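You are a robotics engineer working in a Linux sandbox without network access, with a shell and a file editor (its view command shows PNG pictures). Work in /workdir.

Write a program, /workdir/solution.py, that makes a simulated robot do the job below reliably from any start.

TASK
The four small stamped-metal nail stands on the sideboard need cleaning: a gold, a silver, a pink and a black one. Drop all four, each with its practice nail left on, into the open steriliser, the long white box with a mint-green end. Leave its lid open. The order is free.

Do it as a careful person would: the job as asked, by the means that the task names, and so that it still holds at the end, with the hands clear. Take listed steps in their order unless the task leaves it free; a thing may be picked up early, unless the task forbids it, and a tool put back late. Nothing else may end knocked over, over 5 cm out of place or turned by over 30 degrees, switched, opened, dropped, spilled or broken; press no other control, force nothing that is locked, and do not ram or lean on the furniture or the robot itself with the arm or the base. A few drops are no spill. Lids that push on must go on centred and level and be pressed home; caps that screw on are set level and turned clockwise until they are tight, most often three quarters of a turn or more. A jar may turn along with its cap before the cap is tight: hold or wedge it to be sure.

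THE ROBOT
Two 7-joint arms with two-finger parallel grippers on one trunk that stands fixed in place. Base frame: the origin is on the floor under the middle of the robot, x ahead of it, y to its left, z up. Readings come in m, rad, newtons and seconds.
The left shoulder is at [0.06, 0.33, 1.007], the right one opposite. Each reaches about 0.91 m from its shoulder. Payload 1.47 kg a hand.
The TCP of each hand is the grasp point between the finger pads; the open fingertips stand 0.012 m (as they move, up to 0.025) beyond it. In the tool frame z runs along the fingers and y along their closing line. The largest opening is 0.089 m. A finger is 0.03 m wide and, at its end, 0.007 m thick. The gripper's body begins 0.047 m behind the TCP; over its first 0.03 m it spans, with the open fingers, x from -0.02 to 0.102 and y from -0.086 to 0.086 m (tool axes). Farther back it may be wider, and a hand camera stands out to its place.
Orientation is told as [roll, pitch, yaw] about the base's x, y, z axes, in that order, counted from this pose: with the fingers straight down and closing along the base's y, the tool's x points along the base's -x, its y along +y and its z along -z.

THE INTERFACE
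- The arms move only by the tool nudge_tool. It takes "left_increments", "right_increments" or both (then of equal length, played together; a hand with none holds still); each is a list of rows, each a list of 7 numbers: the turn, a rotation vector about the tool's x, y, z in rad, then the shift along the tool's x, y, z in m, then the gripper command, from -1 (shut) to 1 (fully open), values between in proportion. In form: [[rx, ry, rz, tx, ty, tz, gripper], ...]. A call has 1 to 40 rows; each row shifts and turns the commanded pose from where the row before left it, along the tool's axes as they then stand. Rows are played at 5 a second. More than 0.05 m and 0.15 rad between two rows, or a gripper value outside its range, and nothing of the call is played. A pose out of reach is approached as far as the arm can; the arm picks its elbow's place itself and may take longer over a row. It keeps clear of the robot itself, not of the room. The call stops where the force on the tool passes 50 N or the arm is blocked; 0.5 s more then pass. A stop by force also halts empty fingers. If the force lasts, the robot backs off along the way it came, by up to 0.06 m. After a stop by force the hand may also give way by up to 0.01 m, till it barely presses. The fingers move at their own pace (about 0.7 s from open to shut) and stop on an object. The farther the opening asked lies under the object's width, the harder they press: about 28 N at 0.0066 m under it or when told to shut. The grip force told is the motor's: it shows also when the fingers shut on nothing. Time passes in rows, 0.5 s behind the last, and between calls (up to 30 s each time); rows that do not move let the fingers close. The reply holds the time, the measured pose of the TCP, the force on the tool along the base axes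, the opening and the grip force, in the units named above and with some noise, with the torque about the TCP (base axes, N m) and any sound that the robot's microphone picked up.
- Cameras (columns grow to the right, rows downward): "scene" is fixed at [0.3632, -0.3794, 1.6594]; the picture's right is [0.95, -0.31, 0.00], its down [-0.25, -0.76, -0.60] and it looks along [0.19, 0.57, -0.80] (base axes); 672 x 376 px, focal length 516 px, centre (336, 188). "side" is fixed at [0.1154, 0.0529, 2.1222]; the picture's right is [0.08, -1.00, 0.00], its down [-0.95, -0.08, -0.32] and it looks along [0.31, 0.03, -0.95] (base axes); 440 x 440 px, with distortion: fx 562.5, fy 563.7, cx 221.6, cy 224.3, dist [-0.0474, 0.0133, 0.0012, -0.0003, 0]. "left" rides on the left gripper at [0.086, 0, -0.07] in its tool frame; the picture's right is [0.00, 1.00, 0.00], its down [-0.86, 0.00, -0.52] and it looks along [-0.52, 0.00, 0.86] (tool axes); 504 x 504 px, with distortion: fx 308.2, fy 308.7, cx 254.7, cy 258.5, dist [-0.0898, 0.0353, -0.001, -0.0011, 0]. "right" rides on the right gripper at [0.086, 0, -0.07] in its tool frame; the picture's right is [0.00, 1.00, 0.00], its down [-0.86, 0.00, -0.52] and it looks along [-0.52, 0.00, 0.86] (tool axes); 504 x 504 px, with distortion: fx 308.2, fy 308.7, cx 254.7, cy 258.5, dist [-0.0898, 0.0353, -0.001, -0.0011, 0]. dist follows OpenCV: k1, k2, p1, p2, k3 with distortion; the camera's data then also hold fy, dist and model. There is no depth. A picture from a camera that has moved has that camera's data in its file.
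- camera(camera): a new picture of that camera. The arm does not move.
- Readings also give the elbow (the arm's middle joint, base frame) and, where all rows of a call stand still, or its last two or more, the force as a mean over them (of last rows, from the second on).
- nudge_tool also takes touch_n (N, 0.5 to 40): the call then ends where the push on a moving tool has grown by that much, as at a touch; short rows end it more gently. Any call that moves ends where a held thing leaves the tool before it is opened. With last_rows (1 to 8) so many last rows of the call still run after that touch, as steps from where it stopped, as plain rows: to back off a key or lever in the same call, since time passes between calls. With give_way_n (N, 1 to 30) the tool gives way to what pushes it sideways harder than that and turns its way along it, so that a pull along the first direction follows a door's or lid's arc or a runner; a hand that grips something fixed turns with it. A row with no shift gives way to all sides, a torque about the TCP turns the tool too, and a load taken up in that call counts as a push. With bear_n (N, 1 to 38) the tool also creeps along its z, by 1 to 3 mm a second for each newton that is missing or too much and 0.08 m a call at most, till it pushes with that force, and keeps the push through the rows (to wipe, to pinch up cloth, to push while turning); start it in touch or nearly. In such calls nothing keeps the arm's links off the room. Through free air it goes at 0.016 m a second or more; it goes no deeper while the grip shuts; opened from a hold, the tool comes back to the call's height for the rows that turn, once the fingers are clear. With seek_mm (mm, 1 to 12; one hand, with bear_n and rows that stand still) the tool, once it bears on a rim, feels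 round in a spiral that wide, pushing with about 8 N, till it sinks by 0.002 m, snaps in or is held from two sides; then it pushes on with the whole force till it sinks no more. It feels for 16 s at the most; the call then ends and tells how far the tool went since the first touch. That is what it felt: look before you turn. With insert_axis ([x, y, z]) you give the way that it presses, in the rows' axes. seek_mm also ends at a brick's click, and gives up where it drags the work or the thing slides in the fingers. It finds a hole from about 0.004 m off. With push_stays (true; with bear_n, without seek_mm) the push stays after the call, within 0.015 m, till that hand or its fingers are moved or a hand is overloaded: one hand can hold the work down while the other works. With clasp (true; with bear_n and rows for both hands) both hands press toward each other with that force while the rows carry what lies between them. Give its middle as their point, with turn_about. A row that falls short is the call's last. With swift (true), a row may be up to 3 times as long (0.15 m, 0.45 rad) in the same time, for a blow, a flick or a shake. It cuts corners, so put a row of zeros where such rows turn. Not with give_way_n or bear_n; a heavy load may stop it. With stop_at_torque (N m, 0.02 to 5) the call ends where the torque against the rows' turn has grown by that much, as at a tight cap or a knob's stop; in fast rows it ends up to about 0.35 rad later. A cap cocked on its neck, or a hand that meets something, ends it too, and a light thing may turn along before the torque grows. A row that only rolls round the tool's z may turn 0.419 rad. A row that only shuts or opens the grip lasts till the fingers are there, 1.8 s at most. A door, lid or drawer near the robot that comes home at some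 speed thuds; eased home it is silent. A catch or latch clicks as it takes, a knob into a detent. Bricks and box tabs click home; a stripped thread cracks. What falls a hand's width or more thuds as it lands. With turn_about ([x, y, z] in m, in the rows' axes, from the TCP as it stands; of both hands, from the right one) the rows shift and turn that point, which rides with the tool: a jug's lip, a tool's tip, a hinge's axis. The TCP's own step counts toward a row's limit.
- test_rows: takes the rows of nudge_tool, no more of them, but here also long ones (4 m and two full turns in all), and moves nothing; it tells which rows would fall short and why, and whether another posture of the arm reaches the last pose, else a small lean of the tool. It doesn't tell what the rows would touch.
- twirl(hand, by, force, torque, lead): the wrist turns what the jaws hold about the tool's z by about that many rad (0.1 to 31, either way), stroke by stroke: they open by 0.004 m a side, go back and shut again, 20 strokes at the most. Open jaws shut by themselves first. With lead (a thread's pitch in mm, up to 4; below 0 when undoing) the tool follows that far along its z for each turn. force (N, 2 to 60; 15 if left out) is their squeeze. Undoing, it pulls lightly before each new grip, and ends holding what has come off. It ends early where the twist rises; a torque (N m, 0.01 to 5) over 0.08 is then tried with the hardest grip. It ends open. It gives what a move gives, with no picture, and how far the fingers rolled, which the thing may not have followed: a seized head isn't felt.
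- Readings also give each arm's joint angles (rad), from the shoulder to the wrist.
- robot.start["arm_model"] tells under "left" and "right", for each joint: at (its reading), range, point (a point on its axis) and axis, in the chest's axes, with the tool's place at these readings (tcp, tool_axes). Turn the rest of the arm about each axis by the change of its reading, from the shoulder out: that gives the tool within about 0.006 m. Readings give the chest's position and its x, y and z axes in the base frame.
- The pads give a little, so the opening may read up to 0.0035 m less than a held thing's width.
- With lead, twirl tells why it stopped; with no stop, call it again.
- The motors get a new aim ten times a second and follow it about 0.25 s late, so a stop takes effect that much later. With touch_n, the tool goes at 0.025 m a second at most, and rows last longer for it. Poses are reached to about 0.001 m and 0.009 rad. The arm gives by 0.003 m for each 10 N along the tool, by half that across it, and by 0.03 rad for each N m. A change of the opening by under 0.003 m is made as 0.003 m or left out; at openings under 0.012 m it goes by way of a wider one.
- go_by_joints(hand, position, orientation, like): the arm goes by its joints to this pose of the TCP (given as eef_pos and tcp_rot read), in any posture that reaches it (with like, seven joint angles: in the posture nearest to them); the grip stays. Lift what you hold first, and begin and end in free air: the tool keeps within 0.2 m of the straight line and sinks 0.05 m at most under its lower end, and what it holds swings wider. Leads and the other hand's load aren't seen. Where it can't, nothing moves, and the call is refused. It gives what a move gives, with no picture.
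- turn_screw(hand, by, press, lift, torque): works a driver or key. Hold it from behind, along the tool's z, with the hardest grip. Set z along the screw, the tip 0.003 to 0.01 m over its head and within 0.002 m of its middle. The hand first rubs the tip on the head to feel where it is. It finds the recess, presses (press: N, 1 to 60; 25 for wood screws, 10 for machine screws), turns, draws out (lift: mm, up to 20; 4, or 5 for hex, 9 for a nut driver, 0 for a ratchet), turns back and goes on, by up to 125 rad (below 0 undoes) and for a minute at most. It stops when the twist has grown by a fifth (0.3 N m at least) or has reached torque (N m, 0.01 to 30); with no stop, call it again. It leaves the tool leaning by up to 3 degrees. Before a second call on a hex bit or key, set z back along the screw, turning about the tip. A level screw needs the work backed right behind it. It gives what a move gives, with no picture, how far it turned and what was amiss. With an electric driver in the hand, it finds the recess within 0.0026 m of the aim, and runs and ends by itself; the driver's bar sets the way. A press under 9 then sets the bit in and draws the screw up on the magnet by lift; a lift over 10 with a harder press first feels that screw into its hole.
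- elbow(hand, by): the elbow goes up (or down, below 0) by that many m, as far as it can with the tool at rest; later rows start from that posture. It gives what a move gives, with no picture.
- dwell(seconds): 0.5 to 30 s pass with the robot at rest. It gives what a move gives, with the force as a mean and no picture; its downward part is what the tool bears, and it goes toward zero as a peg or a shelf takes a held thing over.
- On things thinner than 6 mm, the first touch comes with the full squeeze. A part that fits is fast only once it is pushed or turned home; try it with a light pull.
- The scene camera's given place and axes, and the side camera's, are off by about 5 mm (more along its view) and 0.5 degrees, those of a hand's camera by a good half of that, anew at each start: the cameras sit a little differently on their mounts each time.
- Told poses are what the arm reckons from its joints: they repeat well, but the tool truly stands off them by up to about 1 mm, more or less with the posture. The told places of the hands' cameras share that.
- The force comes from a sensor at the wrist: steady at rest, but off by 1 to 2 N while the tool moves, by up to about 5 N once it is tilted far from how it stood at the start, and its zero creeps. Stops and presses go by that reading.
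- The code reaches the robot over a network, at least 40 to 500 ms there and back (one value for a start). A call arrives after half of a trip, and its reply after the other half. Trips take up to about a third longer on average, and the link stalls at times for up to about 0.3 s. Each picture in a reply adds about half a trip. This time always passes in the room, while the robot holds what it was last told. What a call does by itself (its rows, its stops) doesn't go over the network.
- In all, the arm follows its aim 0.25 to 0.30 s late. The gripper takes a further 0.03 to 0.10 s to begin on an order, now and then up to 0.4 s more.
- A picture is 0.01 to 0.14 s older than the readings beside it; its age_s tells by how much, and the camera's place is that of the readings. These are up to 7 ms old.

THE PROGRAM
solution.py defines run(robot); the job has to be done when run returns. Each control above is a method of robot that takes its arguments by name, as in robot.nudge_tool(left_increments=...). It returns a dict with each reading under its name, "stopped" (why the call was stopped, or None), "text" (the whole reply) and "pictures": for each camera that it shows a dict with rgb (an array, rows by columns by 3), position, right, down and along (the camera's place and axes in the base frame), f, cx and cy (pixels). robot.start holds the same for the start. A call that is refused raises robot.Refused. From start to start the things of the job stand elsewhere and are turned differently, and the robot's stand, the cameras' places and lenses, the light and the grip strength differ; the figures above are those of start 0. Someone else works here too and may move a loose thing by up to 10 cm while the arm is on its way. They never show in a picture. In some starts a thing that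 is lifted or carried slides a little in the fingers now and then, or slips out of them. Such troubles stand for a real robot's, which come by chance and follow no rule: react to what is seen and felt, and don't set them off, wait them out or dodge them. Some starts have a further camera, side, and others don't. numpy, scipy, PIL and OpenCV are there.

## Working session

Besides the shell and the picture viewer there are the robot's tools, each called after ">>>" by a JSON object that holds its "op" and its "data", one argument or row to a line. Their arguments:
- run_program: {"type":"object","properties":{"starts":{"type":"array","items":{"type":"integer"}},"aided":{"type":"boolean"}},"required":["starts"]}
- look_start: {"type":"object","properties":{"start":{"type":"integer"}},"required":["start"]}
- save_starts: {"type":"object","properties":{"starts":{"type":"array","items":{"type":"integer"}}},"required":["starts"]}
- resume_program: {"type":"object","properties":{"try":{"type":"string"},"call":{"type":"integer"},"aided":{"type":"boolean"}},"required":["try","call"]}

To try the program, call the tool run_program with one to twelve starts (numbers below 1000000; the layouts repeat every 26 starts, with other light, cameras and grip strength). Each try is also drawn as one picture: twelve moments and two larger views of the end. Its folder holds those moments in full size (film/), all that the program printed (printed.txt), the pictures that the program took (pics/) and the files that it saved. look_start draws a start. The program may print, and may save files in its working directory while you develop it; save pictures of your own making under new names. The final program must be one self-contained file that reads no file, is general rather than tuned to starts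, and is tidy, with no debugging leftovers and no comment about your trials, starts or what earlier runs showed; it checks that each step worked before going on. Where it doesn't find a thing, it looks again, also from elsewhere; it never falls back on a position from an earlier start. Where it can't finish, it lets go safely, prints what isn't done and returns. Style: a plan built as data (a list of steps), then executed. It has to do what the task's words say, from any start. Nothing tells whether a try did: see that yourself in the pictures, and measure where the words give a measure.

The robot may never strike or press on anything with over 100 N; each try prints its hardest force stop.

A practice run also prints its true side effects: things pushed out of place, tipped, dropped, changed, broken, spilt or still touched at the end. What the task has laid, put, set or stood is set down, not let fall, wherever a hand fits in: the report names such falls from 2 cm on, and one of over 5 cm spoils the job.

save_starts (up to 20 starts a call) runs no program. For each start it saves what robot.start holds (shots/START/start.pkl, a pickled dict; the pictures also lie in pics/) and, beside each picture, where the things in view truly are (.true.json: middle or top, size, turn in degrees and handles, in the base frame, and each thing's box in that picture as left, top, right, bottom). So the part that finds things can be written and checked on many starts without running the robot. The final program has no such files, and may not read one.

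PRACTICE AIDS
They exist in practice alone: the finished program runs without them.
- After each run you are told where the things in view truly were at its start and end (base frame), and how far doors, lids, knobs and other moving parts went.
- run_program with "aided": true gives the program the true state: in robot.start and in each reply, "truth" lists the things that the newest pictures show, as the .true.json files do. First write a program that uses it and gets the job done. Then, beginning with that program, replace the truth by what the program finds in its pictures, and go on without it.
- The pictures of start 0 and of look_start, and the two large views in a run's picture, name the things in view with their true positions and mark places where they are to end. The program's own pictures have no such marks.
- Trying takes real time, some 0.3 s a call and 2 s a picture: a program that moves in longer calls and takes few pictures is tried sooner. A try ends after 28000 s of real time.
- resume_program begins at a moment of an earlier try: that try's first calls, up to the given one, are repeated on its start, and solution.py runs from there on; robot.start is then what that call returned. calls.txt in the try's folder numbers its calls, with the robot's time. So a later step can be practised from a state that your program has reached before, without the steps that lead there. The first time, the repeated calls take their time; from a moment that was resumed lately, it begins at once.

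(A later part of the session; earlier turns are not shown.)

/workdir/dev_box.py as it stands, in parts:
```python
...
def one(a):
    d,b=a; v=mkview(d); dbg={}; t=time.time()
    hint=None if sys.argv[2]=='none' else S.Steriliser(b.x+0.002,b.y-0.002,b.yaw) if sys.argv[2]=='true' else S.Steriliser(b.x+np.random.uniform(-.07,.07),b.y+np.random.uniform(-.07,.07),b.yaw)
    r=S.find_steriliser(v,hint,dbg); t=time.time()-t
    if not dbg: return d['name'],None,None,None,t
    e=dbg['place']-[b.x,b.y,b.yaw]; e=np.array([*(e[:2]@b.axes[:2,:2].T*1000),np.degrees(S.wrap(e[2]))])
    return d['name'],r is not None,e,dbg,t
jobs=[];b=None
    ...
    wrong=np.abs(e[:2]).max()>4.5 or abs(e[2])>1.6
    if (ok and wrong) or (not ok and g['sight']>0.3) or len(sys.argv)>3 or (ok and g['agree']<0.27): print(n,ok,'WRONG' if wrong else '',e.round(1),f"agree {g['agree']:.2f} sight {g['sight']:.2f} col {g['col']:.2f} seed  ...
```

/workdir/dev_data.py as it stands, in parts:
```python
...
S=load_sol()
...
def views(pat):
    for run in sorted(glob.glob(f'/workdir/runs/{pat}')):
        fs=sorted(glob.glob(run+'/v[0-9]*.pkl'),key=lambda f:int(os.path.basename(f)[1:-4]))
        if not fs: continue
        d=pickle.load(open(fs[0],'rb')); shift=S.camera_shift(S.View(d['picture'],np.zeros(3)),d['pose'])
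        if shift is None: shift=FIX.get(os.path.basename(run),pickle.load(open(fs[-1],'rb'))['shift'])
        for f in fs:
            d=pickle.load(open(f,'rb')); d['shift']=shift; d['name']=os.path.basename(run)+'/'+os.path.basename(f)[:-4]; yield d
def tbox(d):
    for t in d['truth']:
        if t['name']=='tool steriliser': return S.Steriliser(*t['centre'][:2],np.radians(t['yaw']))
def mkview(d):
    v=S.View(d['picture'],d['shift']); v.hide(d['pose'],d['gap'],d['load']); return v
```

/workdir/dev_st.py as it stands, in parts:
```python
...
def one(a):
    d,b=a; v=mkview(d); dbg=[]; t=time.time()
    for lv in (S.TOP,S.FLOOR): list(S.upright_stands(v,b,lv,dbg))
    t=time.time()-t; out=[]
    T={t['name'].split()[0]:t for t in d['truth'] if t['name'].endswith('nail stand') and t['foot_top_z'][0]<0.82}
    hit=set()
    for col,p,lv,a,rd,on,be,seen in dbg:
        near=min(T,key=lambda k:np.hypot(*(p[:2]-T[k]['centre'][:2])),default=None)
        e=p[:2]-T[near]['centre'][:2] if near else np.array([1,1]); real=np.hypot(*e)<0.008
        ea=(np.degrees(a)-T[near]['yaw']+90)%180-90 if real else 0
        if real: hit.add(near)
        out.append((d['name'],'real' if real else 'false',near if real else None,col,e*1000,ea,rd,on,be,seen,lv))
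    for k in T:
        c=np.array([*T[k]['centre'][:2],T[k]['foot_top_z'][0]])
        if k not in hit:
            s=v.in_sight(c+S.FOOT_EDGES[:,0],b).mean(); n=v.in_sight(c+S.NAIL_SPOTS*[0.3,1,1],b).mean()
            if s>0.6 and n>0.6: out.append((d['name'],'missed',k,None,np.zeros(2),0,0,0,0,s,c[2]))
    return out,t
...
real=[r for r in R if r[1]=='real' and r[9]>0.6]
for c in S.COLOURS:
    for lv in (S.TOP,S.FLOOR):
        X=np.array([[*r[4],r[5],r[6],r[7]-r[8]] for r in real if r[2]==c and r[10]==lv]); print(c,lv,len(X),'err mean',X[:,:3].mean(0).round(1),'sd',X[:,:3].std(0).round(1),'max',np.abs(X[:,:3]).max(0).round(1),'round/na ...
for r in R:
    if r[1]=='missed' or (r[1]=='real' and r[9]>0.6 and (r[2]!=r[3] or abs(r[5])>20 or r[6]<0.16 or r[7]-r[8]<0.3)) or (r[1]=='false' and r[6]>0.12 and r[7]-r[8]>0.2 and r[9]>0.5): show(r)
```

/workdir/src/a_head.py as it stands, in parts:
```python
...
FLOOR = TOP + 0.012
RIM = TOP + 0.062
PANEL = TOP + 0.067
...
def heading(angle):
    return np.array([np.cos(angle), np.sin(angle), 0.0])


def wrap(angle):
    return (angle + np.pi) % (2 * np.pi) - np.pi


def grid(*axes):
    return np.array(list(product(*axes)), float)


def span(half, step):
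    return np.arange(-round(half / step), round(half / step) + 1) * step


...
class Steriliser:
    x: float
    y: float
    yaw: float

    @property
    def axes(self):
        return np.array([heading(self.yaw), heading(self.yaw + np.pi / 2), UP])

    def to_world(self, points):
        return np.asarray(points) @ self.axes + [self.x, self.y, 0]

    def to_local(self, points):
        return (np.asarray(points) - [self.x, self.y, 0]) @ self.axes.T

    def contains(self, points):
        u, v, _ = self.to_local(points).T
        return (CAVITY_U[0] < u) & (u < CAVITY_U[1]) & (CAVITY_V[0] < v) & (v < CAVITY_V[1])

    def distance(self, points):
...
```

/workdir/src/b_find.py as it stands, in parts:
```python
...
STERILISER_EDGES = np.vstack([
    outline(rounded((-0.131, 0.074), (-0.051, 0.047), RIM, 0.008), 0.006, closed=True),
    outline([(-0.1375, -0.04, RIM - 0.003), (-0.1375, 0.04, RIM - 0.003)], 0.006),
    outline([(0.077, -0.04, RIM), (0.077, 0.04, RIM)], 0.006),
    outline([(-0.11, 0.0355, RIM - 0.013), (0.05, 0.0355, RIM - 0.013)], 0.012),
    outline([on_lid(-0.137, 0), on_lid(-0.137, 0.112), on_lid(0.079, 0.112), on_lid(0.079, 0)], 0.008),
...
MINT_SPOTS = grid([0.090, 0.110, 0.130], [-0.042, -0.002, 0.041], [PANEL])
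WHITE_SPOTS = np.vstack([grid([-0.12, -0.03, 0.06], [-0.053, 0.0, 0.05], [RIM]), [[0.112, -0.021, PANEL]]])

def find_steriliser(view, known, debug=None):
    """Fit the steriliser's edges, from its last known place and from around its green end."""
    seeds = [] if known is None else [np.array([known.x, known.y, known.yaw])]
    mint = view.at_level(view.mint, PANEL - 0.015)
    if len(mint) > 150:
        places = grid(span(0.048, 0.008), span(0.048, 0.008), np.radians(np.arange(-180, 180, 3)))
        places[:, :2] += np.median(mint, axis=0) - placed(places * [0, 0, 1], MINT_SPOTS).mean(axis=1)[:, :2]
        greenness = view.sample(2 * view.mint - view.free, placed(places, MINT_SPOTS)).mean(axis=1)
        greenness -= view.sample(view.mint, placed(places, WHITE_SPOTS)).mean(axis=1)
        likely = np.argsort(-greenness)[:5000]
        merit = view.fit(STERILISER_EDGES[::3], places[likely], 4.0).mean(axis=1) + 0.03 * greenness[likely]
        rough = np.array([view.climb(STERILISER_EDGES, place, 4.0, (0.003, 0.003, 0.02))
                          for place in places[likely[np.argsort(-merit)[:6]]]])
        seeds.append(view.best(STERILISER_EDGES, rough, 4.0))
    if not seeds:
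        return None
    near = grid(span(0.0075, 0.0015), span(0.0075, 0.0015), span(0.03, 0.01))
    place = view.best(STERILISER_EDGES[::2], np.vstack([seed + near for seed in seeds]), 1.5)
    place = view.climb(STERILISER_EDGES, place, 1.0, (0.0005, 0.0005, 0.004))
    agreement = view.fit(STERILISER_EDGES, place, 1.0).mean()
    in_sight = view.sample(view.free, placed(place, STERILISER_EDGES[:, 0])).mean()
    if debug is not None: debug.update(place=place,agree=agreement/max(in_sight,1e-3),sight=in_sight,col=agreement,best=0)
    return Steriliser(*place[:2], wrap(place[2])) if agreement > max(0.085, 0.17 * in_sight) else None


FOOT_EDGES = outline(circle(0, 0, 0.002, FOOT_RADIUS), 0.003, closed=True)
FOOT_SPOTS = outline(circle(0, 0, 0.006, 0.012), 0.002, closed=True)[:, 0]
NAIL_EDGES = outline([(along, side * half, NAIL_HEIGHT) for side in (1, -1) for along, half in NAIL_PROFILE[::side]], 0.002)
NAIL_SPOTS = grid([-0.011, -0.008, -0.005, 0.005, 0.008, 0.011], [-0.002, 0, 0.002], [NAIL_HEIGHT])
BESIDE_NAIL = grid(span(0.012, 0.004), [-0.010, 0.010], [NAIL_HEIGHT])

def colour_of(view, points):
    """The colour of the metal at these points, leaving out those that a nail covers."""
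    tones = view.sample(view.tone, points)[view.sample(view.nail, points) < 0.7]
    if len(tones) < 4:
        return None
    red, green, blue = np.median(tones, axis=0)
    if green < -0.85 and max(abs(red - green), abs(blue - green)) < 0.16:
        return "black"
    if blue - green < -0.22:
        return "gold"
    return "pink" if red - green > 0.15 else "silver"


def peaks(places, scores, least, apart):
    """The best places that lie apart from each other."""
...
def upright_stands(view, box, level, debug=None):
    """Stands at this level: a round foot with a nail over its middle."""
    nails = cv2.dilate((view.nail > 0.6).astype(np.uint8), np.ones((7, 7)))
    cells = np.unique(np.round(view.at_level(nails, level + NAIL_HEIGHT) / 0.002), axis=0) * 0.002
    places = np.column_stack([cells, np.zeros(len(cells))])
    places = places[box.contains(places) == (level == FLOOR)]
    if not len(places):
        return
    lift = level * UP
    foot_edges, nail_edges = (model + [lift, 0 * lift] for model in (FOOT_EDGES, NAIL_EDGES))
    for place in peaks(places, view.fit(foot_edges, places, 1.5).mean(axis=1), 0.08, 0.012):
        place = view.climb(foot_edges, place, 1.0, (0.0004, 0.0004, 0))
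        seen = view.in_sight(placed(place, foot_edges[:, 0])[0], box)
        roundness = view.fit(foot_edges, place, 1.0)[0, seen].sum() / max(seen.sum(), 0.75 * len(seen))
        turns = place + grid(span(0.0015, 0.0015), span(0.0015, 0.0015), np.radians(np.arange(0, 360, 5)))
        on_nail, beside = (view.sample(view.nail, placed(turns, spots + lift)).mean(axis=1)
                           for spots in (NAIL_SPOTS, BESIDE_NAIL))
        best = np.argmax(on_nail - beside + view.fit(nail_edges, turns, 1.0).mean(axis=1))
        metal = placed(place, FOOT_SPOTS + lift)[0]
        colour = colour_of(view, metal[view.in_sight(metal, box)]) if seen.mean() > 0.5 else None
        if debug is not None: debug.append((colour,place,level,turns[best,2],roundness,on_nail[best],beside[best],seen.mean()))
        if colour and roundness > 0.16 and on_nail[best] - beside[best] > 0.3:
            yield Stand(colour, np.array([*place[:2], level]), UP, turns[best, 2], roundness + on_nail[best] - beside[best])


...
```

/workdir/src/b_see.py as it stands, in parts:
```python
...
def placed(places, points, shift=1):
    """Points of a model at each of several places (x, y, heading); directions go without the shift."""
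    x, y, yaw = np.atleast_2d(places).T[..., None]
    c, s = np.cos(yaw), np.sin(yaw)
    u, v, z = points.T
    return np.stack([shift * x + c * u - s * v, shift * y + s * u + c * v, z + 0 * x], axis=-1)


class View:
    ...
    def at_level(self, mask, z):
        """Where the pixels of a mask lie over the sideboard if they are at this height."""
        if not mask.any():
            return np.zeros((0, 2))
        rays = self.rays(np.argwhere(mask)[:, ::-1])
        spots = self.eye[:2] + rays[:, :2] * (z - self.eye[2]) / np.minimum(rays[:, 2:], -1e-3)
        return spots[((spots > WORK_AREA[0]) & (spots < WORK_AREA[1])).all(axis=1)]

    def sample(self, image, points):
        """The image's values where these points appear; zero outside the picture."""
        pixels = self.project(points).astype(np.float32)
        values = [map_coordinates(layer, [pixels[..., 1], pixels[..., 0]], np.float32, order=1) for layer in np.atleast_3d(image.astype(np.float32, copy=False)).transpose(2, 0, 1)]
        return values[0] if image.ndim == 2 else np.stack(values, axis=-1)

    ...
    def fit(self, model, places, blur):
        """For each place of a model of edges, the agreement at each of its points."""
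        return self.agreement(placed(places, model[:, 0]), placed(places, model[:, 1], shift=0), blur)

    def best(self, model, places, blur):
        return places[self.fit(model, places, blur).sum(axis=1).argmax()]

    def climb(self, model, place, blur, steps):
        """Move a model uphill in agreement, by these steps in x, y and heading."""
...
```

View /workdir/view/a.png

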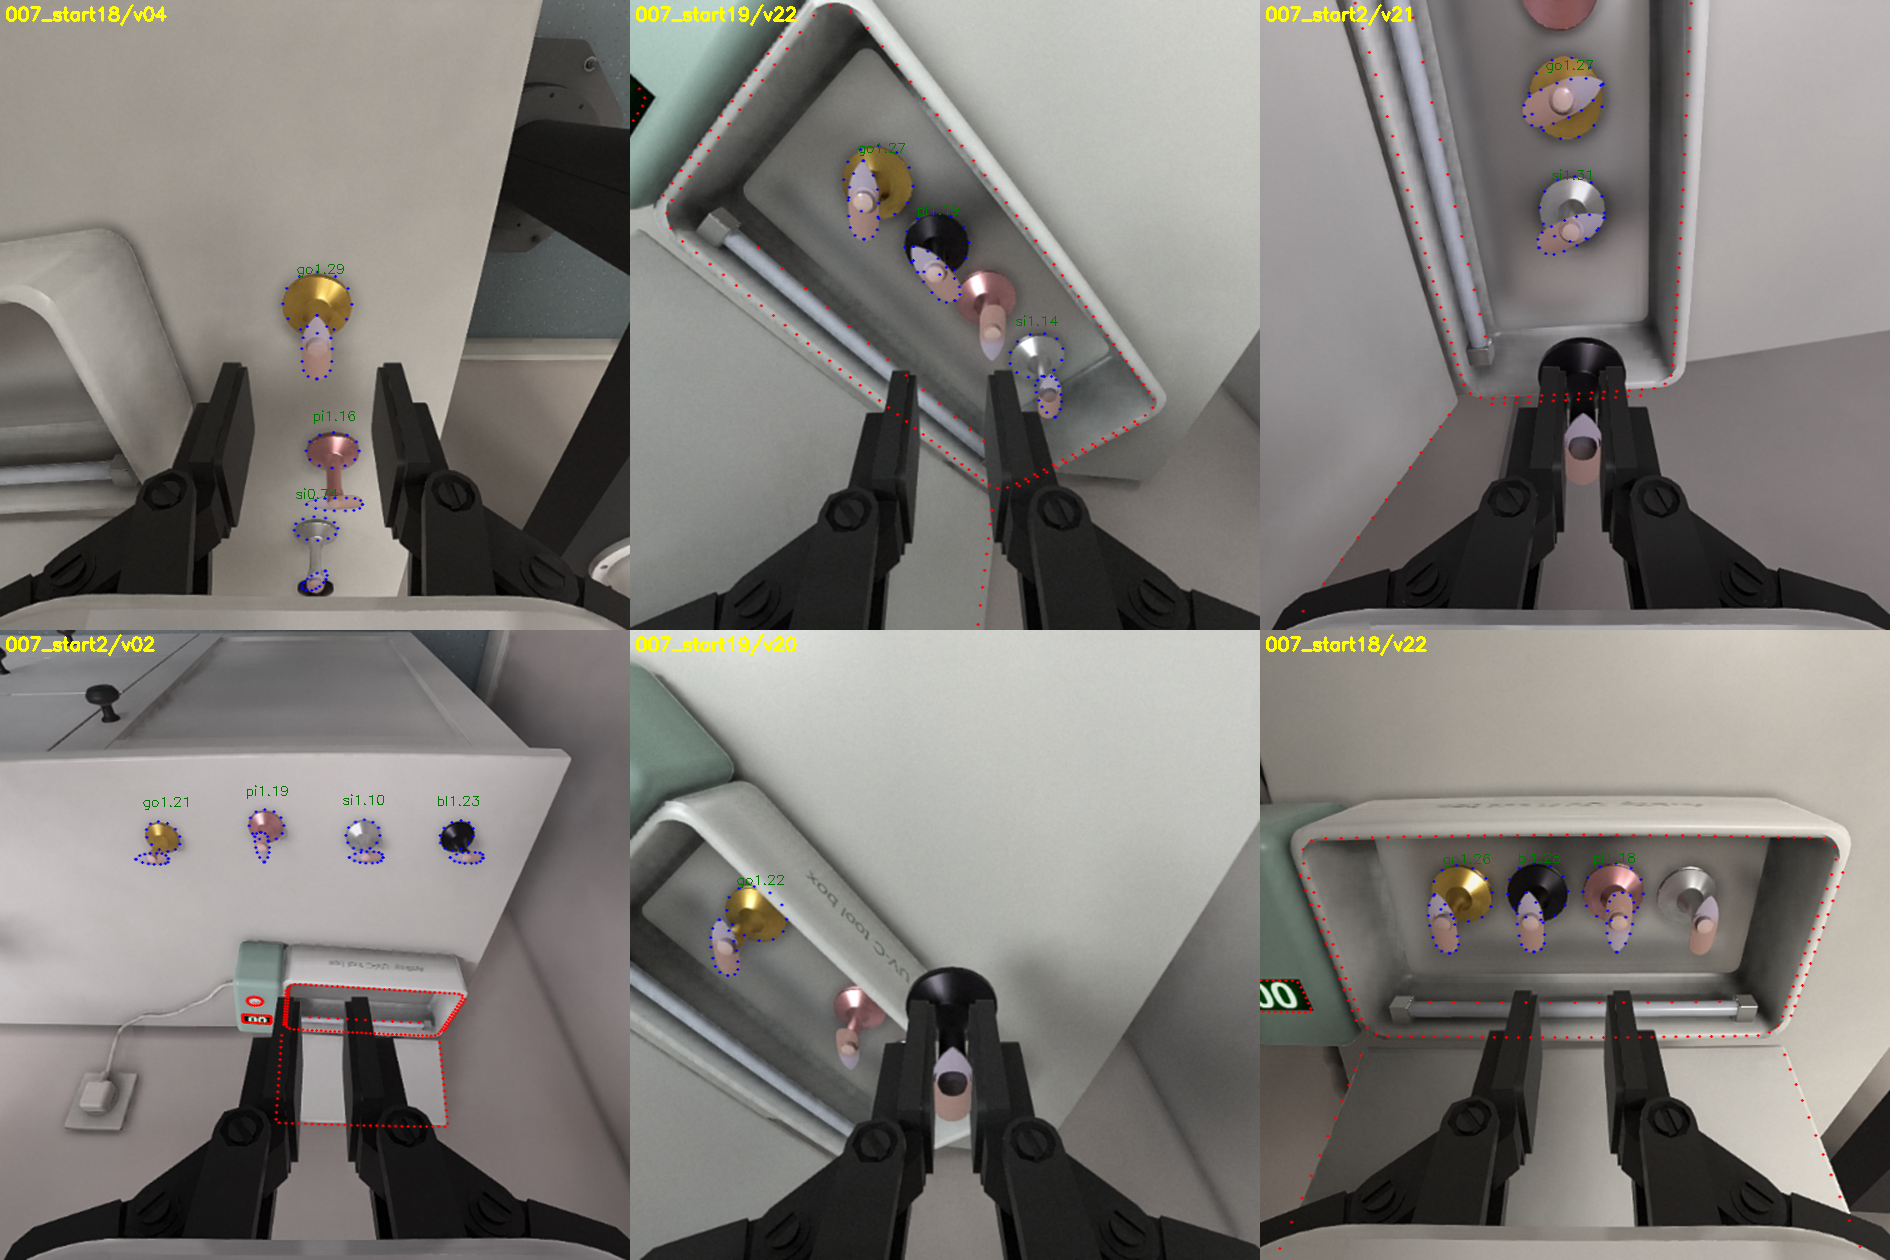

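```bash
cd /workdir; python - <<'E'
s=open('src/b_find.py').read()
old=s[s.index("    if not seeds:\n"):s.index("FOOT_EDGES =")]
new='''    near = grid(span(0.0075, 0.0015), span(0.0075, 0.0015), span(0.03, 0.01))
    places = [view.best(STERILISER_EDGES[::2], seed + near, 1.5) for seed in seeds]
    places = [view.climb(STERILISER_EDGES, place, 1.0, (0.0005, 0.0005, 0.004)) for place in places]
    if not places:
        return None
    place = max(places, key=lambda place: steriliser_support(view, place, 0.4))
    if debug is not None: debug.update(place=place,agree=steriliser_support(view, place, 0.4),sight=view.sample(view.free, placed(place, STERILISER_EDGES[:, 0])).mean(),col=steriliser_support(view, places[0], 0.1),best=0)
    if steriliser_support(view, place, 0.4) > 0.15:
        return Steriliser(*place[:2], wrap(place[2]))
    return known if known and steriliser_support(view, places[0], 0.1) > 0.15 else None


'''
s=s.replace(old,new)
s=s.replace('''def find_steriliser(''','''def steriliser_support(view, place, share):
    """How well the edges in sight agree, both lengthwise and across; at least this share counts as in sight."""
    agreement = view.fit(STERILISER_EDGES, place, 1.0)[0]
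    seen = view.sample(view.free, placed(place, STERILISER_EDGES[:, 0]))[0]
    lengthwise = np.abs(STERILISER_EDGES[:, 1]).argmax(axis=1) == 0
    return min(agreement[part].mean() / max(seen[part].mean(), share) for part in (lengthwise, ~lengthwise))


def find_steriliser(''')
s=s.replace('''    if green < -0.85 and max(abs(red - green), abs(blue - green)) < 0.16:
''','''    if DBG is not None: DBG.append((red,green,blue))
    if red < -0.85:
''').replace("def colour_of","DBG=[]\ndef colour_of")
s=s.replace("places = places[box.contains(places) == (level == FLOOR)]","steep = np.linalg.norm(cells - view.eye[:2], axis=1) < 1.6 * (view.eye[2] - level)\n    places = places[steep & (box.contains(places) == (level == FLOOR))]")
s=s.replace("if colour and roundness > 0.16 and on_nail[best] - beside[best] > 0.3:","if colour and roundness > 0.08 and on_nail[best] - beside[best] > 0.55:")
s=s.replace("0.08, 0.012):","0.05, 0.010):")
s=s.replace("debug.append((colour,place,level,turns[best,2],roundness,on_nail[best],beside[best],seen.mean()))","debug.append((colour,place,level,turns[best,2],roundness,on_nail[best],beside[best],seen.mean(),DBG[-1] if colour else None))")
open('src/b_find.py','w').write(s)
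s=open('dev_st.py').read()
s=s.replace("rd,on,be,seen in dbg","rd,on,be,seen,tone in dbg").replace("rd,on,be,seen,lv))","rd,on,be,seen,lv,tone))").replace("r[6]<0.16 or r[7]-r[8]<0.3","r[6]<0.10 or r[7]-r[8]<0.65").replace("r[6]>0.12 and r[7]-r[8]>0.2","r[6]>0.06 and r[7]-r[8]>0.5")
s=s.replace("if s>0.6 and n>0.6:","if s>0.7 and n>0.6 and np.hypot(*(c-v.eye)[:2])<1.5*(v.eye[2]-c[2]):")
s+='''
for c in S.COLOURS:
    X=np.array([r[11] for r in real if r[2]==c and r[11] is not None]); X=np.c_[X[:,0],X[:,0]-X[:,1],X[:,2]-X[:,1]]; print(c,'red, r-g, b-g: min',X.min(0).round(2),'max',X.max(0).round(2))
'''
open('dev_st.py','w').write(s)
s=open('dev_box.py').read()
s=s.replace("r is not None,e","(r is not None and r is not hint),e").replace("(not ok and g['sight']>0.3)","(not ok and ((g['sight']>0.3 and not wrong) or g['agree']>0.1 or g['col']>0.15))").replace("g['agree']<0.27","g['agree']<0.19").replace(">4.5",">7")
open('dev_box.py','w').write(s)
E
export OMP_NUM_THREADS=1 OPENBLAS_NUM_THREADS=1; python dev_st.py '00[67]*'; python dev_box.py '00[67]*' moved;  python dev_box.py '00[67]*' true
```

```text
time 0.053087667278621506
gold 0.8 33 err mean [-1.  -0.8  0. ] sd [1.7 1.6 0. ] max [6.4 3.6 0. ] round/nail min [0.11 0.61] med [0.34 0.92]
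gold 0.812 67 err mean [-1.  -0.5  0.2] sd [0.7 1.  1.6] max [2.2 3.4 5. ] round/nail min [0.24 0.42] med [0.3  0.96]
pink 0.8 52 err mean [-1.  -0.8  1.1] sd [1.5 1.7 2.5] max [ 3.6  5.2 10. ] round/nail min [0.2 0.6] med [0.27 0.9 ]
pink 0.812 55 err mean [-0.6  0.1 -3.4] sd [1.3 2.4 6.6] max [ 3.2  7.4 27. ] round/nail min [0.07 0.41] med [0.22 0.94]
silver 0.8 61 err mean [-1.  -1.   0.3] sd [1.3 1.8 1.2] max [4.4 6.  5. ] round/nail min [0.1  0.74] med [0.24 0.93]
silver 0.812 30 err mean [-0.8 -0.4  0.7] sd [1.  1.2 3.7] max [ 2.2  3.4 13. ] round/nail min [0.12 0.9 ] med [0.25 0.94]
black 0.8 61 err mean [-0.9 -1.9 -0.1] sd [1.3 1.1 0.6] max [3.6 4.8 5. ] round/nail min [0.31 0.81] med [0.38 0.95]
black 0.812 18 err mean [-0.8 -0.3 -1.4] sd [2.4 2.2 5.7] max [ 5.6  5.  17. ] round/nail min [0.09 0.61] med [0.33 0.96]
007_start15/v12 false None silver [-16.4  -2.2] ang 0 round 0.07 on 0.63 beside 0.02 seen 0.79 z 0.812
007_start15/v17 false None silver [-16.8  -2.6] ang 0 round 0.06 on 0.64 beside 0.04 seen 0.73 z 0.812
007_start15/v22 false None silver [-16.4  -3. ] ang 0 round 0.06 on 0.64 beside 0.02 seen 0.76 z 0.812
007_start15/v23 false None silver [-16.4  -2.2] ang 0 round 0.07 on 0.62 beside 0.02 seen 0.76 z 0.812
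007_start18/v05 real pink pink [ 1.6 -5.2] ang 10 round 0.30 on 0.66 beside 0.06 seen 1.00 z 0.800
007_start18/v12 real pink silver [3.2 6.2] ang -27 round 0.09 on 0.45 beside 0.02 seen 1.00 z 0.812
007_start18/v17 real pink silver [2.8 7. ] ang -27 round 0.09 on 0.47 beside 0.02 seen 1.00 z 0.812
007_start18/v21 real pink silver [-1.2  7.4] ang -17 round 0.10 on 0.43 beside 0.02 seen 1.00 z 0.812
007_start18/v22 real pink silver [2.8 6.6] ang -22 round 0.09 on 0.46 beside 0.02 seen 1.00 z 0.812
007_start18/v23 real pink silver [2.8 6.6] ang -22 round 0.09 on 0.45 beside 0.02 seen 1.00 z 0.812
007_start19/v02 real gold gold [-6.4 -3.2] ang 0 round 0.11 on 0.63 beside 0.02 seen 1.00 z 0.800
007_start19/v11 false None gold [ 8.6 -1.4] ang 0 round 0.07 on 0.51 beside 0.01 seen 1.00 z 0.812
007_start19/v15 real pink pink [ 2. -2.] ang 2 round 0.07 on 0.92 beside 0.01 seen 0.64 z 0.812
007_start19/v16 real gold gold [-0.6 -0.2] ang 0 round 0.27 on 0.62 beside 0.00 seen 0.76 z 0.812
007_start19/v20 real pink pink [ 0.  -1.2] ang -3 round 0.09 on 0.96 beside 0.01 seen 0.61 z 0.812
007_start19/v21 real gold gold [-0.6 -1. ] ang 0 round 0.31 on 0.53 beside 0.12 seen 1.00 z 0.812
007_start19/v22 real black black [5.6 5. ] ang -17 round 0.09 on 0.70 beside 0.09 seen 1.00 z 0.812
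007_start19/v22 false None black [-14.4  -3. ] ang 0 round 0.07 on 0.60 beside 0.01 seen 1.00 z 0.812
007_start19/v23 real black black [5.6 5. ] ang -17 round 0.09 on 0.71 beside 0.06 seen 1.00 z 0.812
007_start2/v05 false None silver [0.4 8.4] ang 0 round 0.10 on 0.56 beside 0.01 seen 1.00 z 0.800
007_start2/v10 false None silver [0.8 8.4] ang 0 round 0.10 on 0.56 beside 0.02 seen 1.00 z 0.800
007_start2/v15 false None silver [0.8 8.4] ang 0 round 0.10 on 0.54 beside 0.01 seen 1.00 z 0.800
007_start2/v16 false None pink [8.2 2.4] ang 0 round 0.11 on 0.56 beside 0.02 seen 1.00 z 0.812
007_start2/v22 false None black [ 0.6 -9.2] ang 0 round 0.09 on 0.63 beside 0.02 seen 1.00 z 0.812
007_start2/v23 false None black [-0.2 -9.6] ang 0 round 0.08 on 0.63 beside 0.01 seen 1.00 z 0.812
007_start4/v11 false None pink [8.2 3.2] ang 0 round 0.11 on 0.55 beside 0.01 seen 1.00 z 0.812
007_start4/v17 false None silver [-16.4   0.4] ang 0 round 0.07 on 0.61 beside 0.08 seen 0.82 z 0.812
007_start4/v22 false None black [ -3.6 -10.2] ang 0 round 0.08 on 0.56 beside 0.01 seen 1.00 z 0.812
gold red, r-g, b-g: min [-0.52  0.16 -0.66] max [-0.14  0.24 -0.49]
pink red, r-g, b-g: min [-0.42  0.01 -0.01] max [-0.1   0.36  0.05]
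silver red, r-g, b-g: min [-0.5 -0.  -0. ] max [-0.15  0.05  0.06]
black red, r-g, b-g: min [-1.89  0.02  0.02] max [-1.59  0.17  0.11]
184 accepted 109 mean [ 1.33 -1.78  0.34] sd [1.71 4.03 0.43] time 0.98
006_start0/v06 True  [-0.2  0.3  0.2] agree 0.19 sight 0.57 col 0.02 seed 0
007_start11/v08 False WRONG [  2.6 -85.7  -3. ] agree 0.11 sight 0.35 col 0.00 seed 0
007_start15/v08 True  [ 1.8 -4.3 -0.1] agree 0.19 sight 0.39 col 0.25 seed 0
007_start18/v03 False  [3.7 0.3 1.4] agree 0.10 sight 0.24 col 0.15 seed 0
007_start18/v06 False  [ 0.8 -1.7 -0.1] agree 0.15 sight 0.56 col 0.03 seed 0
007_start18/v16 False WRONG [12.4 -2.1  0.3] agree 0.11 sight 0.31 col 0.18 seed 0
007_start19/v03 False WRONG [-0.9  4.3 -2.1] agree 0.14 sight 0.34 col 0.05 seed 0
007_start19/v04 False  [-1.6  0.9 -0.3] agree 0.08 sight 0.12 col 0.26 seed 0
007_start19/v05 False  [ 4.4 -0.2 -0.9] agree 0.11 sight 0.27 col 0.16 seed 0
007_start19/v08 False  [ 7.  -1.7 -0.8] agree 0.12 sight 0.21 col -0.00 seed 0
007_start19/v10 False  [ 4.1 -0.6 -0.8] agree 0.10 sight 0.27 col -0.06 seed 0
007_start19/v15 False  [ 3.5 -1.3  0.8] agree 0.10 sight 0.26 col 0.00 seed 0
007_start19/v21 True WRONG [ 8.3 -2.6  0.3] agree 0.20 sight 0.46 col -0.01 seed 0
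007_start2/v13 False WRONG [  2.3 -46.5   0.3] agree 0.12 sight 0.25 col -0.00 seed 0
007_start2/v16 True  [-2.2 -0.5  0.2] agree 0.17 sight 0.43 col 0.11 seed 0
007_start4/v11 True  [ 2.1 -0.7  0.3] agree 0.16 sight 0.35 col -0.03 seed 0
007_start4/v13 True WRONG [  1.1 -39.2   0.3] agree 0.15 sight 0.23 col 0.00 seed 0
184 accepted 116 mean [ 1.14 -1.67  0.35] sd [1.83 3.94 0.41] time 0.99
006_start0/v08 False  [-1.  -4.3  0.8] agree 0.07 sight 0.13 col 0.26 seed 0
006_start0/v09 False  [-0.6  3.1  0.6] agree 0.05 sight 0.08 col 0.20 seed 0
006_start0/v13 False  [-1.4 -0.1  0.3] agree 0.06 sight 0.17 col 0.25 seed 0
007_start11/v08 False WRONG [  2.6 -85.7  -3. ] agree 0.11 sight 0.35 col 0.30 seed 0
007_start11/v13 False  [-0.3 -2.  -0.5] agree 0.07 sight 0.09 col 0.26 seed 0
007_start15/v03 False WRONG [  6.9 -29.5  -1.5] agree 0.10 sight 0.31 col 0.21 seed 0
007_start15/v13 False  [-1.7 -0.7 -0.6] agree 0.10 sight 0.20 col 0.24 seed 0
007_start15/v18 False  [2.1 0.1 0. ] agree 0.14 sight 0.17 col 0.38 seed 0
007_start15/v19 False  [ 2.4 -0.5  0.3] agree 0.06 sight 0.09 col 0.24 seed 0
007_start18/v03 False WRONG [-5.   0.6  1.7] agree 0.12 sight 0.24 col 0.19 seed 0
007_start18/v06 False  [ 0.8 -1.7 -0.1] agree 0.15 sight 0.56 col 0.14 seed 0
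007_start18/v08 True WRONG [-7.1  3.4 -0.1] agree 0.17 sight 0.26 col 0.24 seed 0
007_start19/v03 False WRONG [-0.9  4.3 -2.1] agree 0.14 sight 0.34 col 0.13 seed 0
007_start19/v04 False  [-1.2 -0.9  0.5] agree 0.08 sight 0.12 col 0.26 seed 0
007_start19/v05 False  [ 4.4 -0.2 -0.9] agree 0.11 sight 0.27 col 0.24 seed 0
007_start19/v08 False  [ 7.  -1.4 -0.8] agree 0.12 sight 0.21 col 0.24 seed 0
007_start19/v09 False WRONG [ 7.7 -1.5 -2.2] agree 0.07 sight 0.09 col 0.24 seed 0
007_start19/v10 False  [ 4.1 -0.6 -0.8] agree 0.10 sight 0.27 col 0.24 seed 0
007_start19/v13 False  [5.5 1.2 0.3] agree 0.05 sight 0.06 col 0.19 seed 0
007_start19/v15 False  [ 3.5 -1.3  0.8] agree 0.10 sight 0.26 col 0.23 seed 0
007_start19/v16 False  [-2.4  1.3  0.5] agree 0.05 sight 0.28 col 0.21 seed 0
007_start19/v20 False  [ 1.1  0.2 -1.1] agree 0.09 sight 0.27 col 0.22 seed 0
007_start2/v08 False WRONG [  8.3 -70.2   7.4] agree 0.08 sight 0.35 col 0.22 seed 0
007_start2/v13 False WRONG [  2.3 -46.5   0.3] agree 0.12 sight 0.25 col 0.43 seed 0
007_start2/v16 True  [-2.2 -0.5  0.2] agree 0.17 sight 0.43 col 0.16 seed 0
007_start2/v21 False  [-0.9  3.4  0. ] agree 0.14 sight 0.32 col 0.33 seed 0
007_start4/v08 True WRONG [ 1.4 -4.8  1.6] agree 0.19 sight 0.40 col 0.23 seed 0
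007_start4/v11 True  [ 2.1 -0.7  0.3] agree 0.16 sight 0.35 col 0.25 seed 0
007_start4/v13 True WRONG [  1.1 -39.2   0.3] agree 0.15 sight 0.23 col 0.43 seed 0
007_start4/v21 False  [ 4.7 -3.7 -0.2] agree 0.13 sight 0.32 col 0.27 seed 0
007_start5/v16 True  [-4.3 -1.8  0.6] agree 0.17 sight 0.35 col 0.23 seed 0
```

```bash
cd /workdir; python - <<'E'
s=open('src/b_see.py').read()
s=s.replace('''    def best(self''','''    def support(self, model, place):
        """The best agreement within a millimetre or so of each point of a model."""
        return self.fit(model, place + grid(span(0.0012, 0.0006), span(0.0012, 0.0006), [0]), 0.7).max(axis=0)

    def best(self''')
open('src/b_see.py','w').write(s)
s=open('src/b_find.py').read()
old=s[s.index("def steriliser_support"):s.index("FOOT_EDGES =")]
new='''def steriliser_support(view, place, share):
    """How well the edges in sight agree, both lengthwise and across; at least this share counts as in sight."""
    support = view.support(STERILISER_EDGES, place)
    seen = view.sample(view.free, placed(place, STERILISER_EDGES[:, 0]))[0]
    lengthwise = np.abs(STERILISER_EDGES[:, 1]).argmax(axis=1) == 0
    return min(support[part].mean() / max(seen[part].mean(), share) for part in (lengthwise, ~lengthwise))


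def settle_steriliser(view, seeds):
    near = grid(span(0.0075, 0.0015), span(0.0075, 0.0015), span(0.03, 0.01))
    place = view.best(STERILISER_EDGES[::2], np.vstack([seed + near for seed in seeds]), 1.5)
    return view.climb(STERILISER_EDGES, place, 1.0, (0.0005, 0.0005, 0.004))


def find_steriliser(view, known, debug=None):
    """Fit the steriliser's edges at its last known place, or else around its green end."""
    if known is not None:
        place = settle_steriliser(view, [known.place])
        if debug is not None: debug.update(kplace=place,k1=steriliser_support(view, place, 0.1),k4=steriliser_support(view, place, 0.4))
    mint = view.at_level(view.mint, PANEL - 0.015)
    if len(mint) < 150:
        return None
    places = grid(span(0.048, 0.008), span(0.048, 0.008), np.radians(np.arange(-180, 180, 3)))
    places[:, :2] += np.median(mint, axis=0) - placed(places * [0, 0, 1], MINT_SPOTS).mean(axis=1)[:, :2]
    greenness = view.sample(2 * view.mint - view.free, placed(places, MINT_SPOTS)).mean(axis=1)
    greenness -= view.sample(view.mint, placed(places, WHITE_SPOTS)).mean(axis=1)
    likely = np.argsort(-greenness)[:5000]
    merit = view.fit(STERILISER_EDGES[::3], places[likely], 4.0).mean(axis=1) + 0.03 * greenness[likely]
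    seeds = [view.climb(STERILISER_EDGES, place, 4.0, (0.003, 0.003, 0.02))
             for place in peaks(places[likely], merit, -1, 0.012)[:4]]
    place = max((settle_steriliser(view, [seed]) for seed in seeds), key=lambda place: steriliser_support(view, place, 0.4))
    if debug is not None: debug.update(gplace=place,g4=steriliser_support(view, place, 0.4))


'''
s=s.replace(old,new)
open('src/b_find.py','w').write(s)
s=open('src/a_head.py').read()
s=s.replace('''    @property
    def axes(self):
        return np.array([heading(self.yaw)''','''    @property
    def place(self):
        return np.array([self.x, self.y, self.yaw])

    @property
    def axes(self):
        return np.array([heading(self.yaw)''')
open('src/a_head.py','w').write(s)
E
cat > /tmp/t6.py <<'E'
import sys,time; sys.path.insert(0,'/workdir')
from dev_data import *
from multiprocessing import Pool
cv2.setNumThreads(1)
def one(a):
    d,b=a; v=mkview(d); dbg={}; rng=np.random.default_rng(abs(hash(d['name']))%1000)
    S.find_steriliser(v,b,dbg); wrong=[]
    for k in range(4):
        a=[b.yaw,b.yaw+np.pi/2,rng.uniform(0,6.3),rng.uniform(0,6.3)][k]; r=rng.uniform(0.02,0.1)*rng.choice([-1,1])
        p=S.settle_steriliser(v,[b.place+r*S.heading(a)]); wrong.append((S.steriliser_support(v,p,0.1),S.steriliser_support(v,p,0.4)))
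    err=lambda p: np.abs(S.placed(p,S.WHITE_SPOTS)-S.placed(b.place,S.WHITE_SPOTS)).max()*1000
    return d['name'],dbg['k1'],dbg['k4'],err(dbg['kplace']),dbg.get('g4',0),err(dbg['gplace']) if 'g4' in dbg else -1,np.max(wrong,axis=0)
jobs=[];b=None
for d in views(sys.argv[1]):
    b=tbox(d) or b; jobs.append((d,b))
R=Pool(2).map(one,jobs)
aimed=lambda n:(int(n[-2:])<3 or int(n[-2:])%5 in (0,1,2) or int(n[-2:])==23)
A=[r for r in R if aimed(r[0])]
for i,k in ((1,'known .1'),(2,'known .4'),(3,'err'),(4,'global')): print('aimed',k,np.percentile([r[i] for r in A],[0,2,10,50,90,100]).round(2))
print('global wrong',sorted([(round(float(r[4]),2),r[0][4:],round(r[5])) for r in R if r[5]>12])[::-1][:8])
print('global aimed but wrong/low',[(round(float(r[4]),2),r[0][4:],round(r[5])) for r in A if r[5]>12 or r[4]<0.36])
print('wrong hint .1',sorted([(round(float(r[6][0]),2),r[0][4:]) for r in R])[::-1][:10]); print('wrong hint .4',sorted([(round(float(r[6][1]),2),r[0][4:]) for r in R])[::-1][:8])
print('known err>7',[(r[0][4:],round(float(r[2]),2),round(r[3])) for r in R if r[3]>7 and r[2]>0.25])
E
export OMP_NUM_THREADS=1 OPENBLAS_NUM_THREADS=1; time python /tmp/t6.py '00[67]*'
```

```text
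aimed known .1 [0.31 0.35 0.4  0.49 0.53 0.61]
aimed known .4 [0.09 0.17 0.35 0.47 0.53 0.56]
aimed err [0.5  0.82 1.28 2.93 5.25 9.55]
aimed global [0.   0.   0.24 0.48 0.54 0.56]
global wrong [(0.24, 'start19/v10', 27), (0.23, 'start19/v05', 26), (0.22, 'start4/v13', 39), (0.22, 'start19/v20', 26), (0.22, 'start19/v15', 26), (0.21, 'start2/v08', 49), (0.19, 'start2/v13', 47), (0.19, 'start2/v09', 412)]
global aimed but wrong/low [(0.36, 'start0/v01', 3), (0.35, 'start0/v02', 3), (0.0, 'start0/v16', -1), (0.0, 'start11/v21', -1), (0.0, 'start15/v11', -1), (0.32, 'start18/v01', 6), (0.35, 'start18/v02', 7), (0.0, 'start18/v16', -1), (0.35, 'start19/v01', 5), (0.23, 'start19/v05', 26), (0.24, 'start19/v10', 27), (0.22, 'start19/v15', 26), (0.0, 'start19/v16', -1), (0.22, 'start19/v20', 26), (0.29, 'start2/v16', 2), (0.0, 'start2/v21', -1), (0.24, 'start4/v11', 2), (0.0, 'start4/v21', -1), (0.0, 'start5/v16', -1)]
wrong hint .1 [(0.43, 'start2/v17'), (0.43, 'start19/v05'), (0.36, 'start2/v16'), (0.36, 'start18/v11'), (0.32, 'start0/v11'), (0.31, 'start5/v06'), (0.3, 'start15/v19'), (0.3, 'start15/v10'), (0.29, 'start19/v16'), (0.29, 'start19/v06')]
wrong hint .4 [(0.43, 'start2/v17'), (0.36, 'start18/v11'), (0.32, 'start0/v11'), (0.31, 'start5/v06'), (0.29, 'start19/v06'), (0.27, 'start2/v01'), (0.27, 'start11/v07'), (0.26, 'start2/v16')]
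known err>7 [('start19/v03', 0.28, 8), ('start19/v21', 0.42, 8), ('start4/v08', 0.34, 9), ('start5/v01', 0.39, 8), ('start5/v02', 0.39, 10)]
real	1m8.661s
user	2m10.340s
sys	0m3.606s
```

```bash
cd /workdir; python - <<'E'
s=open('src/b_see.py').read()
old=s[s.index("    def support("):s.index("    def best(")]
new='''    def support(self, model, place):
        """The best agreement within two pixels or so of each point of a model."""
        slack = 0.003 * np.linalg.norm([*place[:2], RIM] - self.eye)
        return self.fit(model, place + slack * grid(span(2, 1), span(2, 1), [0]), 0.7).max(axis=0)

'''
s=s.replace(old,new); open('src/b_see.py','w').write(s)
E
sed -i 's/wrong.append((S.steriliser_support(v,p,0.1),S.steriliser_support(v,p,0.4)))/wrong.append((S.steriliser_support(v,p,0.1),S.steriliser_support(v,p,0.4)) if np.hypot(*(p-b.place)[:2])>0.01 else (0,0))/' /tmp/t6.py
export OMP_NUM_THREADS=1 OPENBLAS_NUM_THREADS=1; time python /tmp/t6.py '00[67]*'
```

```text
aimed known .1 [0.31 0.36 0.43 0.49 0.52 0.61]
aimed known .4 [0.09 0.17 0.35 0.48 0.52 0.56]
aimed err [0.5  0.82 1.28 2.93 5.25 9.55]
aimed global [0.   0.   0.24 0.48 0.52 0.56]
global wrong [(0.24, 'start2/v08', 49), (0.23, 'start19/v10', 27), (0.22, 'start4/v13', 39), (0.22, 'start19/v15', 26), (0.22, 'start19/v05', 26), (0.21, 'start19/v20', 26), (0.2, 'start2/v13', 47), (0.17, 'start15/v03', 30)]
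global aimed but wrong/low [(0.0, 'start0/v16', -1), (0.0, 'start11/v21', -1), (0.0, 'start15/v11', -1), (0.0, 'start18/v16', -1), (0.22, 'start19/v05', 26), (0.23, 'start19/v10', 27), (0.22, 'start19/v15', 26), (0.0, 'start19/v16', -1), (0.21, 'start19/v20', 26), (0.28, 'start2/v16', 2), (0.0, 'start2/v21', -1), (0.24, 'start4/v11', 2), (0.0, 'start4/v21', -1), (0.0, 'start5/v16', -1)]
wrong hint .1 [(0.44, 'start18/v08'), (0.39, 'start19/v13'), (0.34, 'start11/v18'), (0.33, 'start4/v06'), (0.33, 'start18/v16'), (0.31, 'start19/v15'), (0.3, 'start18/v03'), (0.29, 'start4/v08'), (0.29, 'start2/v10'), (0.29, 'start15/v16')]
wrong hint .4 [(0.33, 'start4/v06'), (0.29, 'start2/v10'), (0.29, 'start15/v16'), (0.28, 'start2/v15'), (0.27, 'start4/v08'), (0.27, 'start2/v01'), (0.26, 'start4/v05'), (0.26, 'start2/v20')]
known err>7 [('start19/v03', 0.29, 8), ('start19/v21', 0.42, 8), ('start4/v08', 0.39, 9), ('start5/v01', 0.45, 8), ('start5/v02', 0.46, 10)]
real	1m27.947s
user	2m41.397s
sys	0m3.418s
```

```bash
cd /workdir; cat runs/007_start4/log.txt | cut -c1-260 | sed -n '1,34p'; grep -h "touch\|row " runs/007_*/log.txt | cut -c1-250 | head -14
```

```text
3.3 [0.3566, 0.3728, 1.1841] [-0.002, 0.002, 0.002] F[-0.1, -0.1, 0.0] gap 0.0887 0.1 j7 2.621 elb [0.0099, 0.2, 1.27]  []
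12.0 [0.3916, 0.1689, 1.1005] [-0.229, -0.075, 1.241] F[0.4, -0.2, 0.3] gap 0.0887 0.1 j7 -1.398 elb [-0.0389, 0.3729, 1.2851]  []
14.8 [0.3995, 0.1199, 1.0794] [0.002, -0.298, -0.003] F[0.2, -0.2, 0.3] gap 0.0887 0.0 j7 -2.41 elb [-0.003, 0.3881, 1.292]  []
look 1
17.1 [0.3996, 0.1196, 1.0795] [0.002, -0.298, -0.003] F[0.3, -0.2, 0.2] gap 0.0137 0.0 j7 -2.409 elb [-0.0029, 0.3871, 1.292]  []
18.6 [0.3996, 0.1195, 1.0806] [0.002, -0.298, -0.003] F[0.2, -0.2, 0.3] gap 0.0137 0.0 j7 -2.409 elb [-0.0029, 0.3871, 1.292]  []
look 2
   box [   0.623    0.205 -100.   ] gold[0.44 0.02 0.8 ]a-90s0.00 silver[0.44 0.21 0.8 ]a-90s0.00 black[0.44 0.3  0.8 ]a-90s0.00 pink[0.43 0.12 0.8 ]a0s0.00
21.1 [0.3811, 0.1193, 0.9291] [-0.002, -0.007, 0.0] F[0.1, -0.2, 0.3] gap 0.0396 0.1 j7 -2.522 elb [0.049, 0.3501, 1.304]  []
24.8 [0.4399, 0.0207, 0.9304] [0.005, 0.003, 1.572] F[0.0, -0.1, 0.2] gap 0.0396 0.0 j7 -0.895 elb [0.1239, 0.2769, 1.2929]  []
look 3
   box [   0.623    0.205 -100.   ] gold[0.44 0.02 0.8 ]a-90s0.00 silver[0.44 0.21 0.8 ]a-90s0.00 black[0.44 0.3  0.8 ]a-90s0.00 pink[0.43 0.12 0.8 ]a0s0.00
26.8 [0.4401, 0.0197, 0.8849] [-0.002, -0.005, 1.571] F[0.1, -0.1, 0.4] gap 0.0396 0.1 j7 -0.883 elb [0.137, 0.2661, 1.2868]  []
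look 4
   box [   0.623    0.205 -100.   ] gold[0.44 0.02 0.8 ]a-90s0.00 silver[0.44 0.21 0.8 ]a-90s0.00 black[0.44 0.3  0.8 ]a-90s0.00 pink[0.43 0.12 0.8 ]a0s0.00
28.8 [0.4398, 0.0206, 0.8726] [-0.005, 0.004, 1.571] F[0.1, -0.2, 0.4] gap 0.0396 0.1 j7 -0.892 elb [0.1401, 0.2639, 1.2859]  []
31.2 [0.4398, 0.019, 0.8396] [0.005, -0.003, 1.571] F[-0.1, -0.1, 0.5] gap 0.0396 0.1 j7 -0.888 elb [0.1539, 0.252, 1.2779]  []
33.1 [0.4399, 0.0189, 0.8398] [0.005, -0.003, 1.571] F[0.1, -0.2, 0.8] gap 0.0112 28.5 j7 -0.888 elb [0.1539, 0.252, 1.2779]  []
35.2 [0.4396, 0.0195, 0.9304] [0.005, -0.003, 1.571] F[0.0, -0.1, 0.1] gap 0.0112 27.8 j7 -0.885 elb [0.1249, 0.2772, 1.293]  []
38.7 [0.5405, 0.2495, 0.9292] [-0.002, 0.002, 0.286] F[0.0, -0.2, 0.0] gap 0.0112 28.0 j7 -2.705 elb [0.1379, 0.3121, 1.2941]  []
look 5
   box [   0.623    0.205 -100.   ] silver[0.44 0.21 0.8 ]a-90s0.00 black[0.44 0.3  0.8 ]a-90s0.00 pink[0.43 0.12 0.8 ]a0s0.00
41.0 [0.6156, 0.215, 0.931] [-0.002, -0.003, 0.246] F[-0.1, -0.2, 0.4] gap 0.0112 27.9 j7 -2.744 elb [0.2039, 0.2841, 1.264]  []
look 6
   box [   0.623    0.205 -100.   ] silver[0.44 0.21 0.8 ]a-90s0.00 black[0.44 0.3  0.8 ]a-90s0.00 pink[0.43 0.12 0.8 ]a0s0.00
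42.6 [0.6154, 0.2165, 0.9182] [-0.002, -0.003, 0.246] F[-0.1, 0.0, 0.1] gap 0.0112 28.1 j7 -2.747 elb [0.207, 0.2841, 1.2619]  []
46.7 [0.6153, 0.2165, 0.8529] [0.0, 0.005, 0.246] F[-0.1, 0.0, 0.0] gap 0.0112 28.6 j7 -2.759 elb [0.2269, 0.278, 1.2482]  []
48.4 [0.6154, 0.2161, 0.8534] [0.009, 0.003, 0.246] F[0.0, -0.1, 0.3] gap 0.0212 0.1 j7 -2.749 elb [0.2272, 0.2768, 1.2481]  []
50.1 [0.6149, 0.2161, 0.9303] [0.009, 0.003, 0.246] F[0.1, 0.0, 0.1] gap 0.0212 0.0 j7 -2.731 elb [0.2061, 0.2859, 1.2631]  []
51.5 [0.6286, 0.2337, 0.9296] [0.0, -0.002, 0.281] F[0.0, -0.1, 0.2] gap 0.0212 0.0 j7 -2.744 elb [0.214, 0.2888, 1.258]  []
look 7
   box [   0.623    0.205 -100.   ] gold[0.617 0.216 0.812]a-166s0.00 silver[0.44 0.21 0.8 ]a-90s0.00 black[0.44 0.3  0.8 ]a-90s0.00 pink[0.43 0.12 0.8 ]a0s0.00
54.8 [0.4304, 0.1201, 0.931] [-0.002, 0.0, 0.004] F[0.0, 0.4, 0.2] gap 0.0403 0.0 j7 -2.625 elb [0.079, 0.319, 1.3043]  []
look 8
67.3 [0.5992, 0.1842, 0.8607] [0.0, -0.002, 0.18] F[0.2, 0.2, 0.8] gap 0.0113 27.8 j7 -2.704 elb [0.2178, 0.2859, 1.2559] stopped in row 17 (left hand): the force on the tool changed by as much as was asked; the  []
68.5 [0.5994, 0.1838, 0.8607] [0.0, -0.004, 0.18] F[-0.2, 0.2, 0.5] gap 0.0113 28.0 j7 -2.702 elb [0.2181, 0.2859, 1.2549] stopped in row 3 (left hand): the force on the tool changed by as much as was asked; the c []
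48.2 [0.5856, 0.1353, 0.8568] [0.002, -0.004, 0.093] F[0.2, -0.1, 0.8] gap 0.0112 28.1 j7 -2.773 elb [0.208, 0.2511, 1.2529] stopped in row 17 (left hand): the force on the tool changed by as much as was asked; the  []
49.4 [0.5858, 0.1352, 0.8568] [0.002, -0.004, 0.093] F[0.1, -0.3, 0.8] gap 0.0112 28.1 j7 -2.773 elb [0.209, 0.251, 1.2519] stopped in row 2 (left hand): the force on the tool changed by as much as was asked; the c []
109.5 [0.6669, 0.2363, 0.8564] [0.004, -0.003, 0.298] F[-0.1, -0.1, 1.0] gap 0.0112 28.1 j7 -2.852 elb [0.2579, 0.2518, 1.2151] stopped in row 17 (left hand): the force on the tool changed by as much as was asked; the  []
110.6 [0.6672, 0.2364, 0.8564] [0.004, -0.003, 0.298] F[0.0, -0.3, 1.2] gap 0.0112 27.5 j7 -2.85 elb [0.2579, 0.2529, 1.215] stopped in row 2 (left hand): the force on the tool changed by as much as was asked; the c []
107.0 [0.6097, 0.1766, 0.8566] [-0.004, 0.001, 0.175] F[0.4, -0.1, 0.5] gap 0.0112 27.9 j7 -2.791 elb [0.222, 0.259, 1.2471] stopped in row 17 (left hand): the force on the tool changed by as much as was asked; the  []
108.1 [0.61, 0.1765, 0.8565] [0.005, 0.002, 0.181] F[0.2, 0.2, 0.9] gap 0.0112 28.0 j7 -2.773 elb [0.2221, 0.2579, 1.2461] stopped in row 2 (left hand): the force on the tool changed by as much as was asked; the c []
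141.1 [0.6313, 0.3037, 0.8557] [-0.002, 0.002, 1.321] F[0.0, 0.3, 0.9] gap 0.0112 28.2 j7 -1.974 elb [0.234, 0.2671, 1.2401] stopped in row 17 (left hand): the force on the tool changed by as much as was asked; the  []
```

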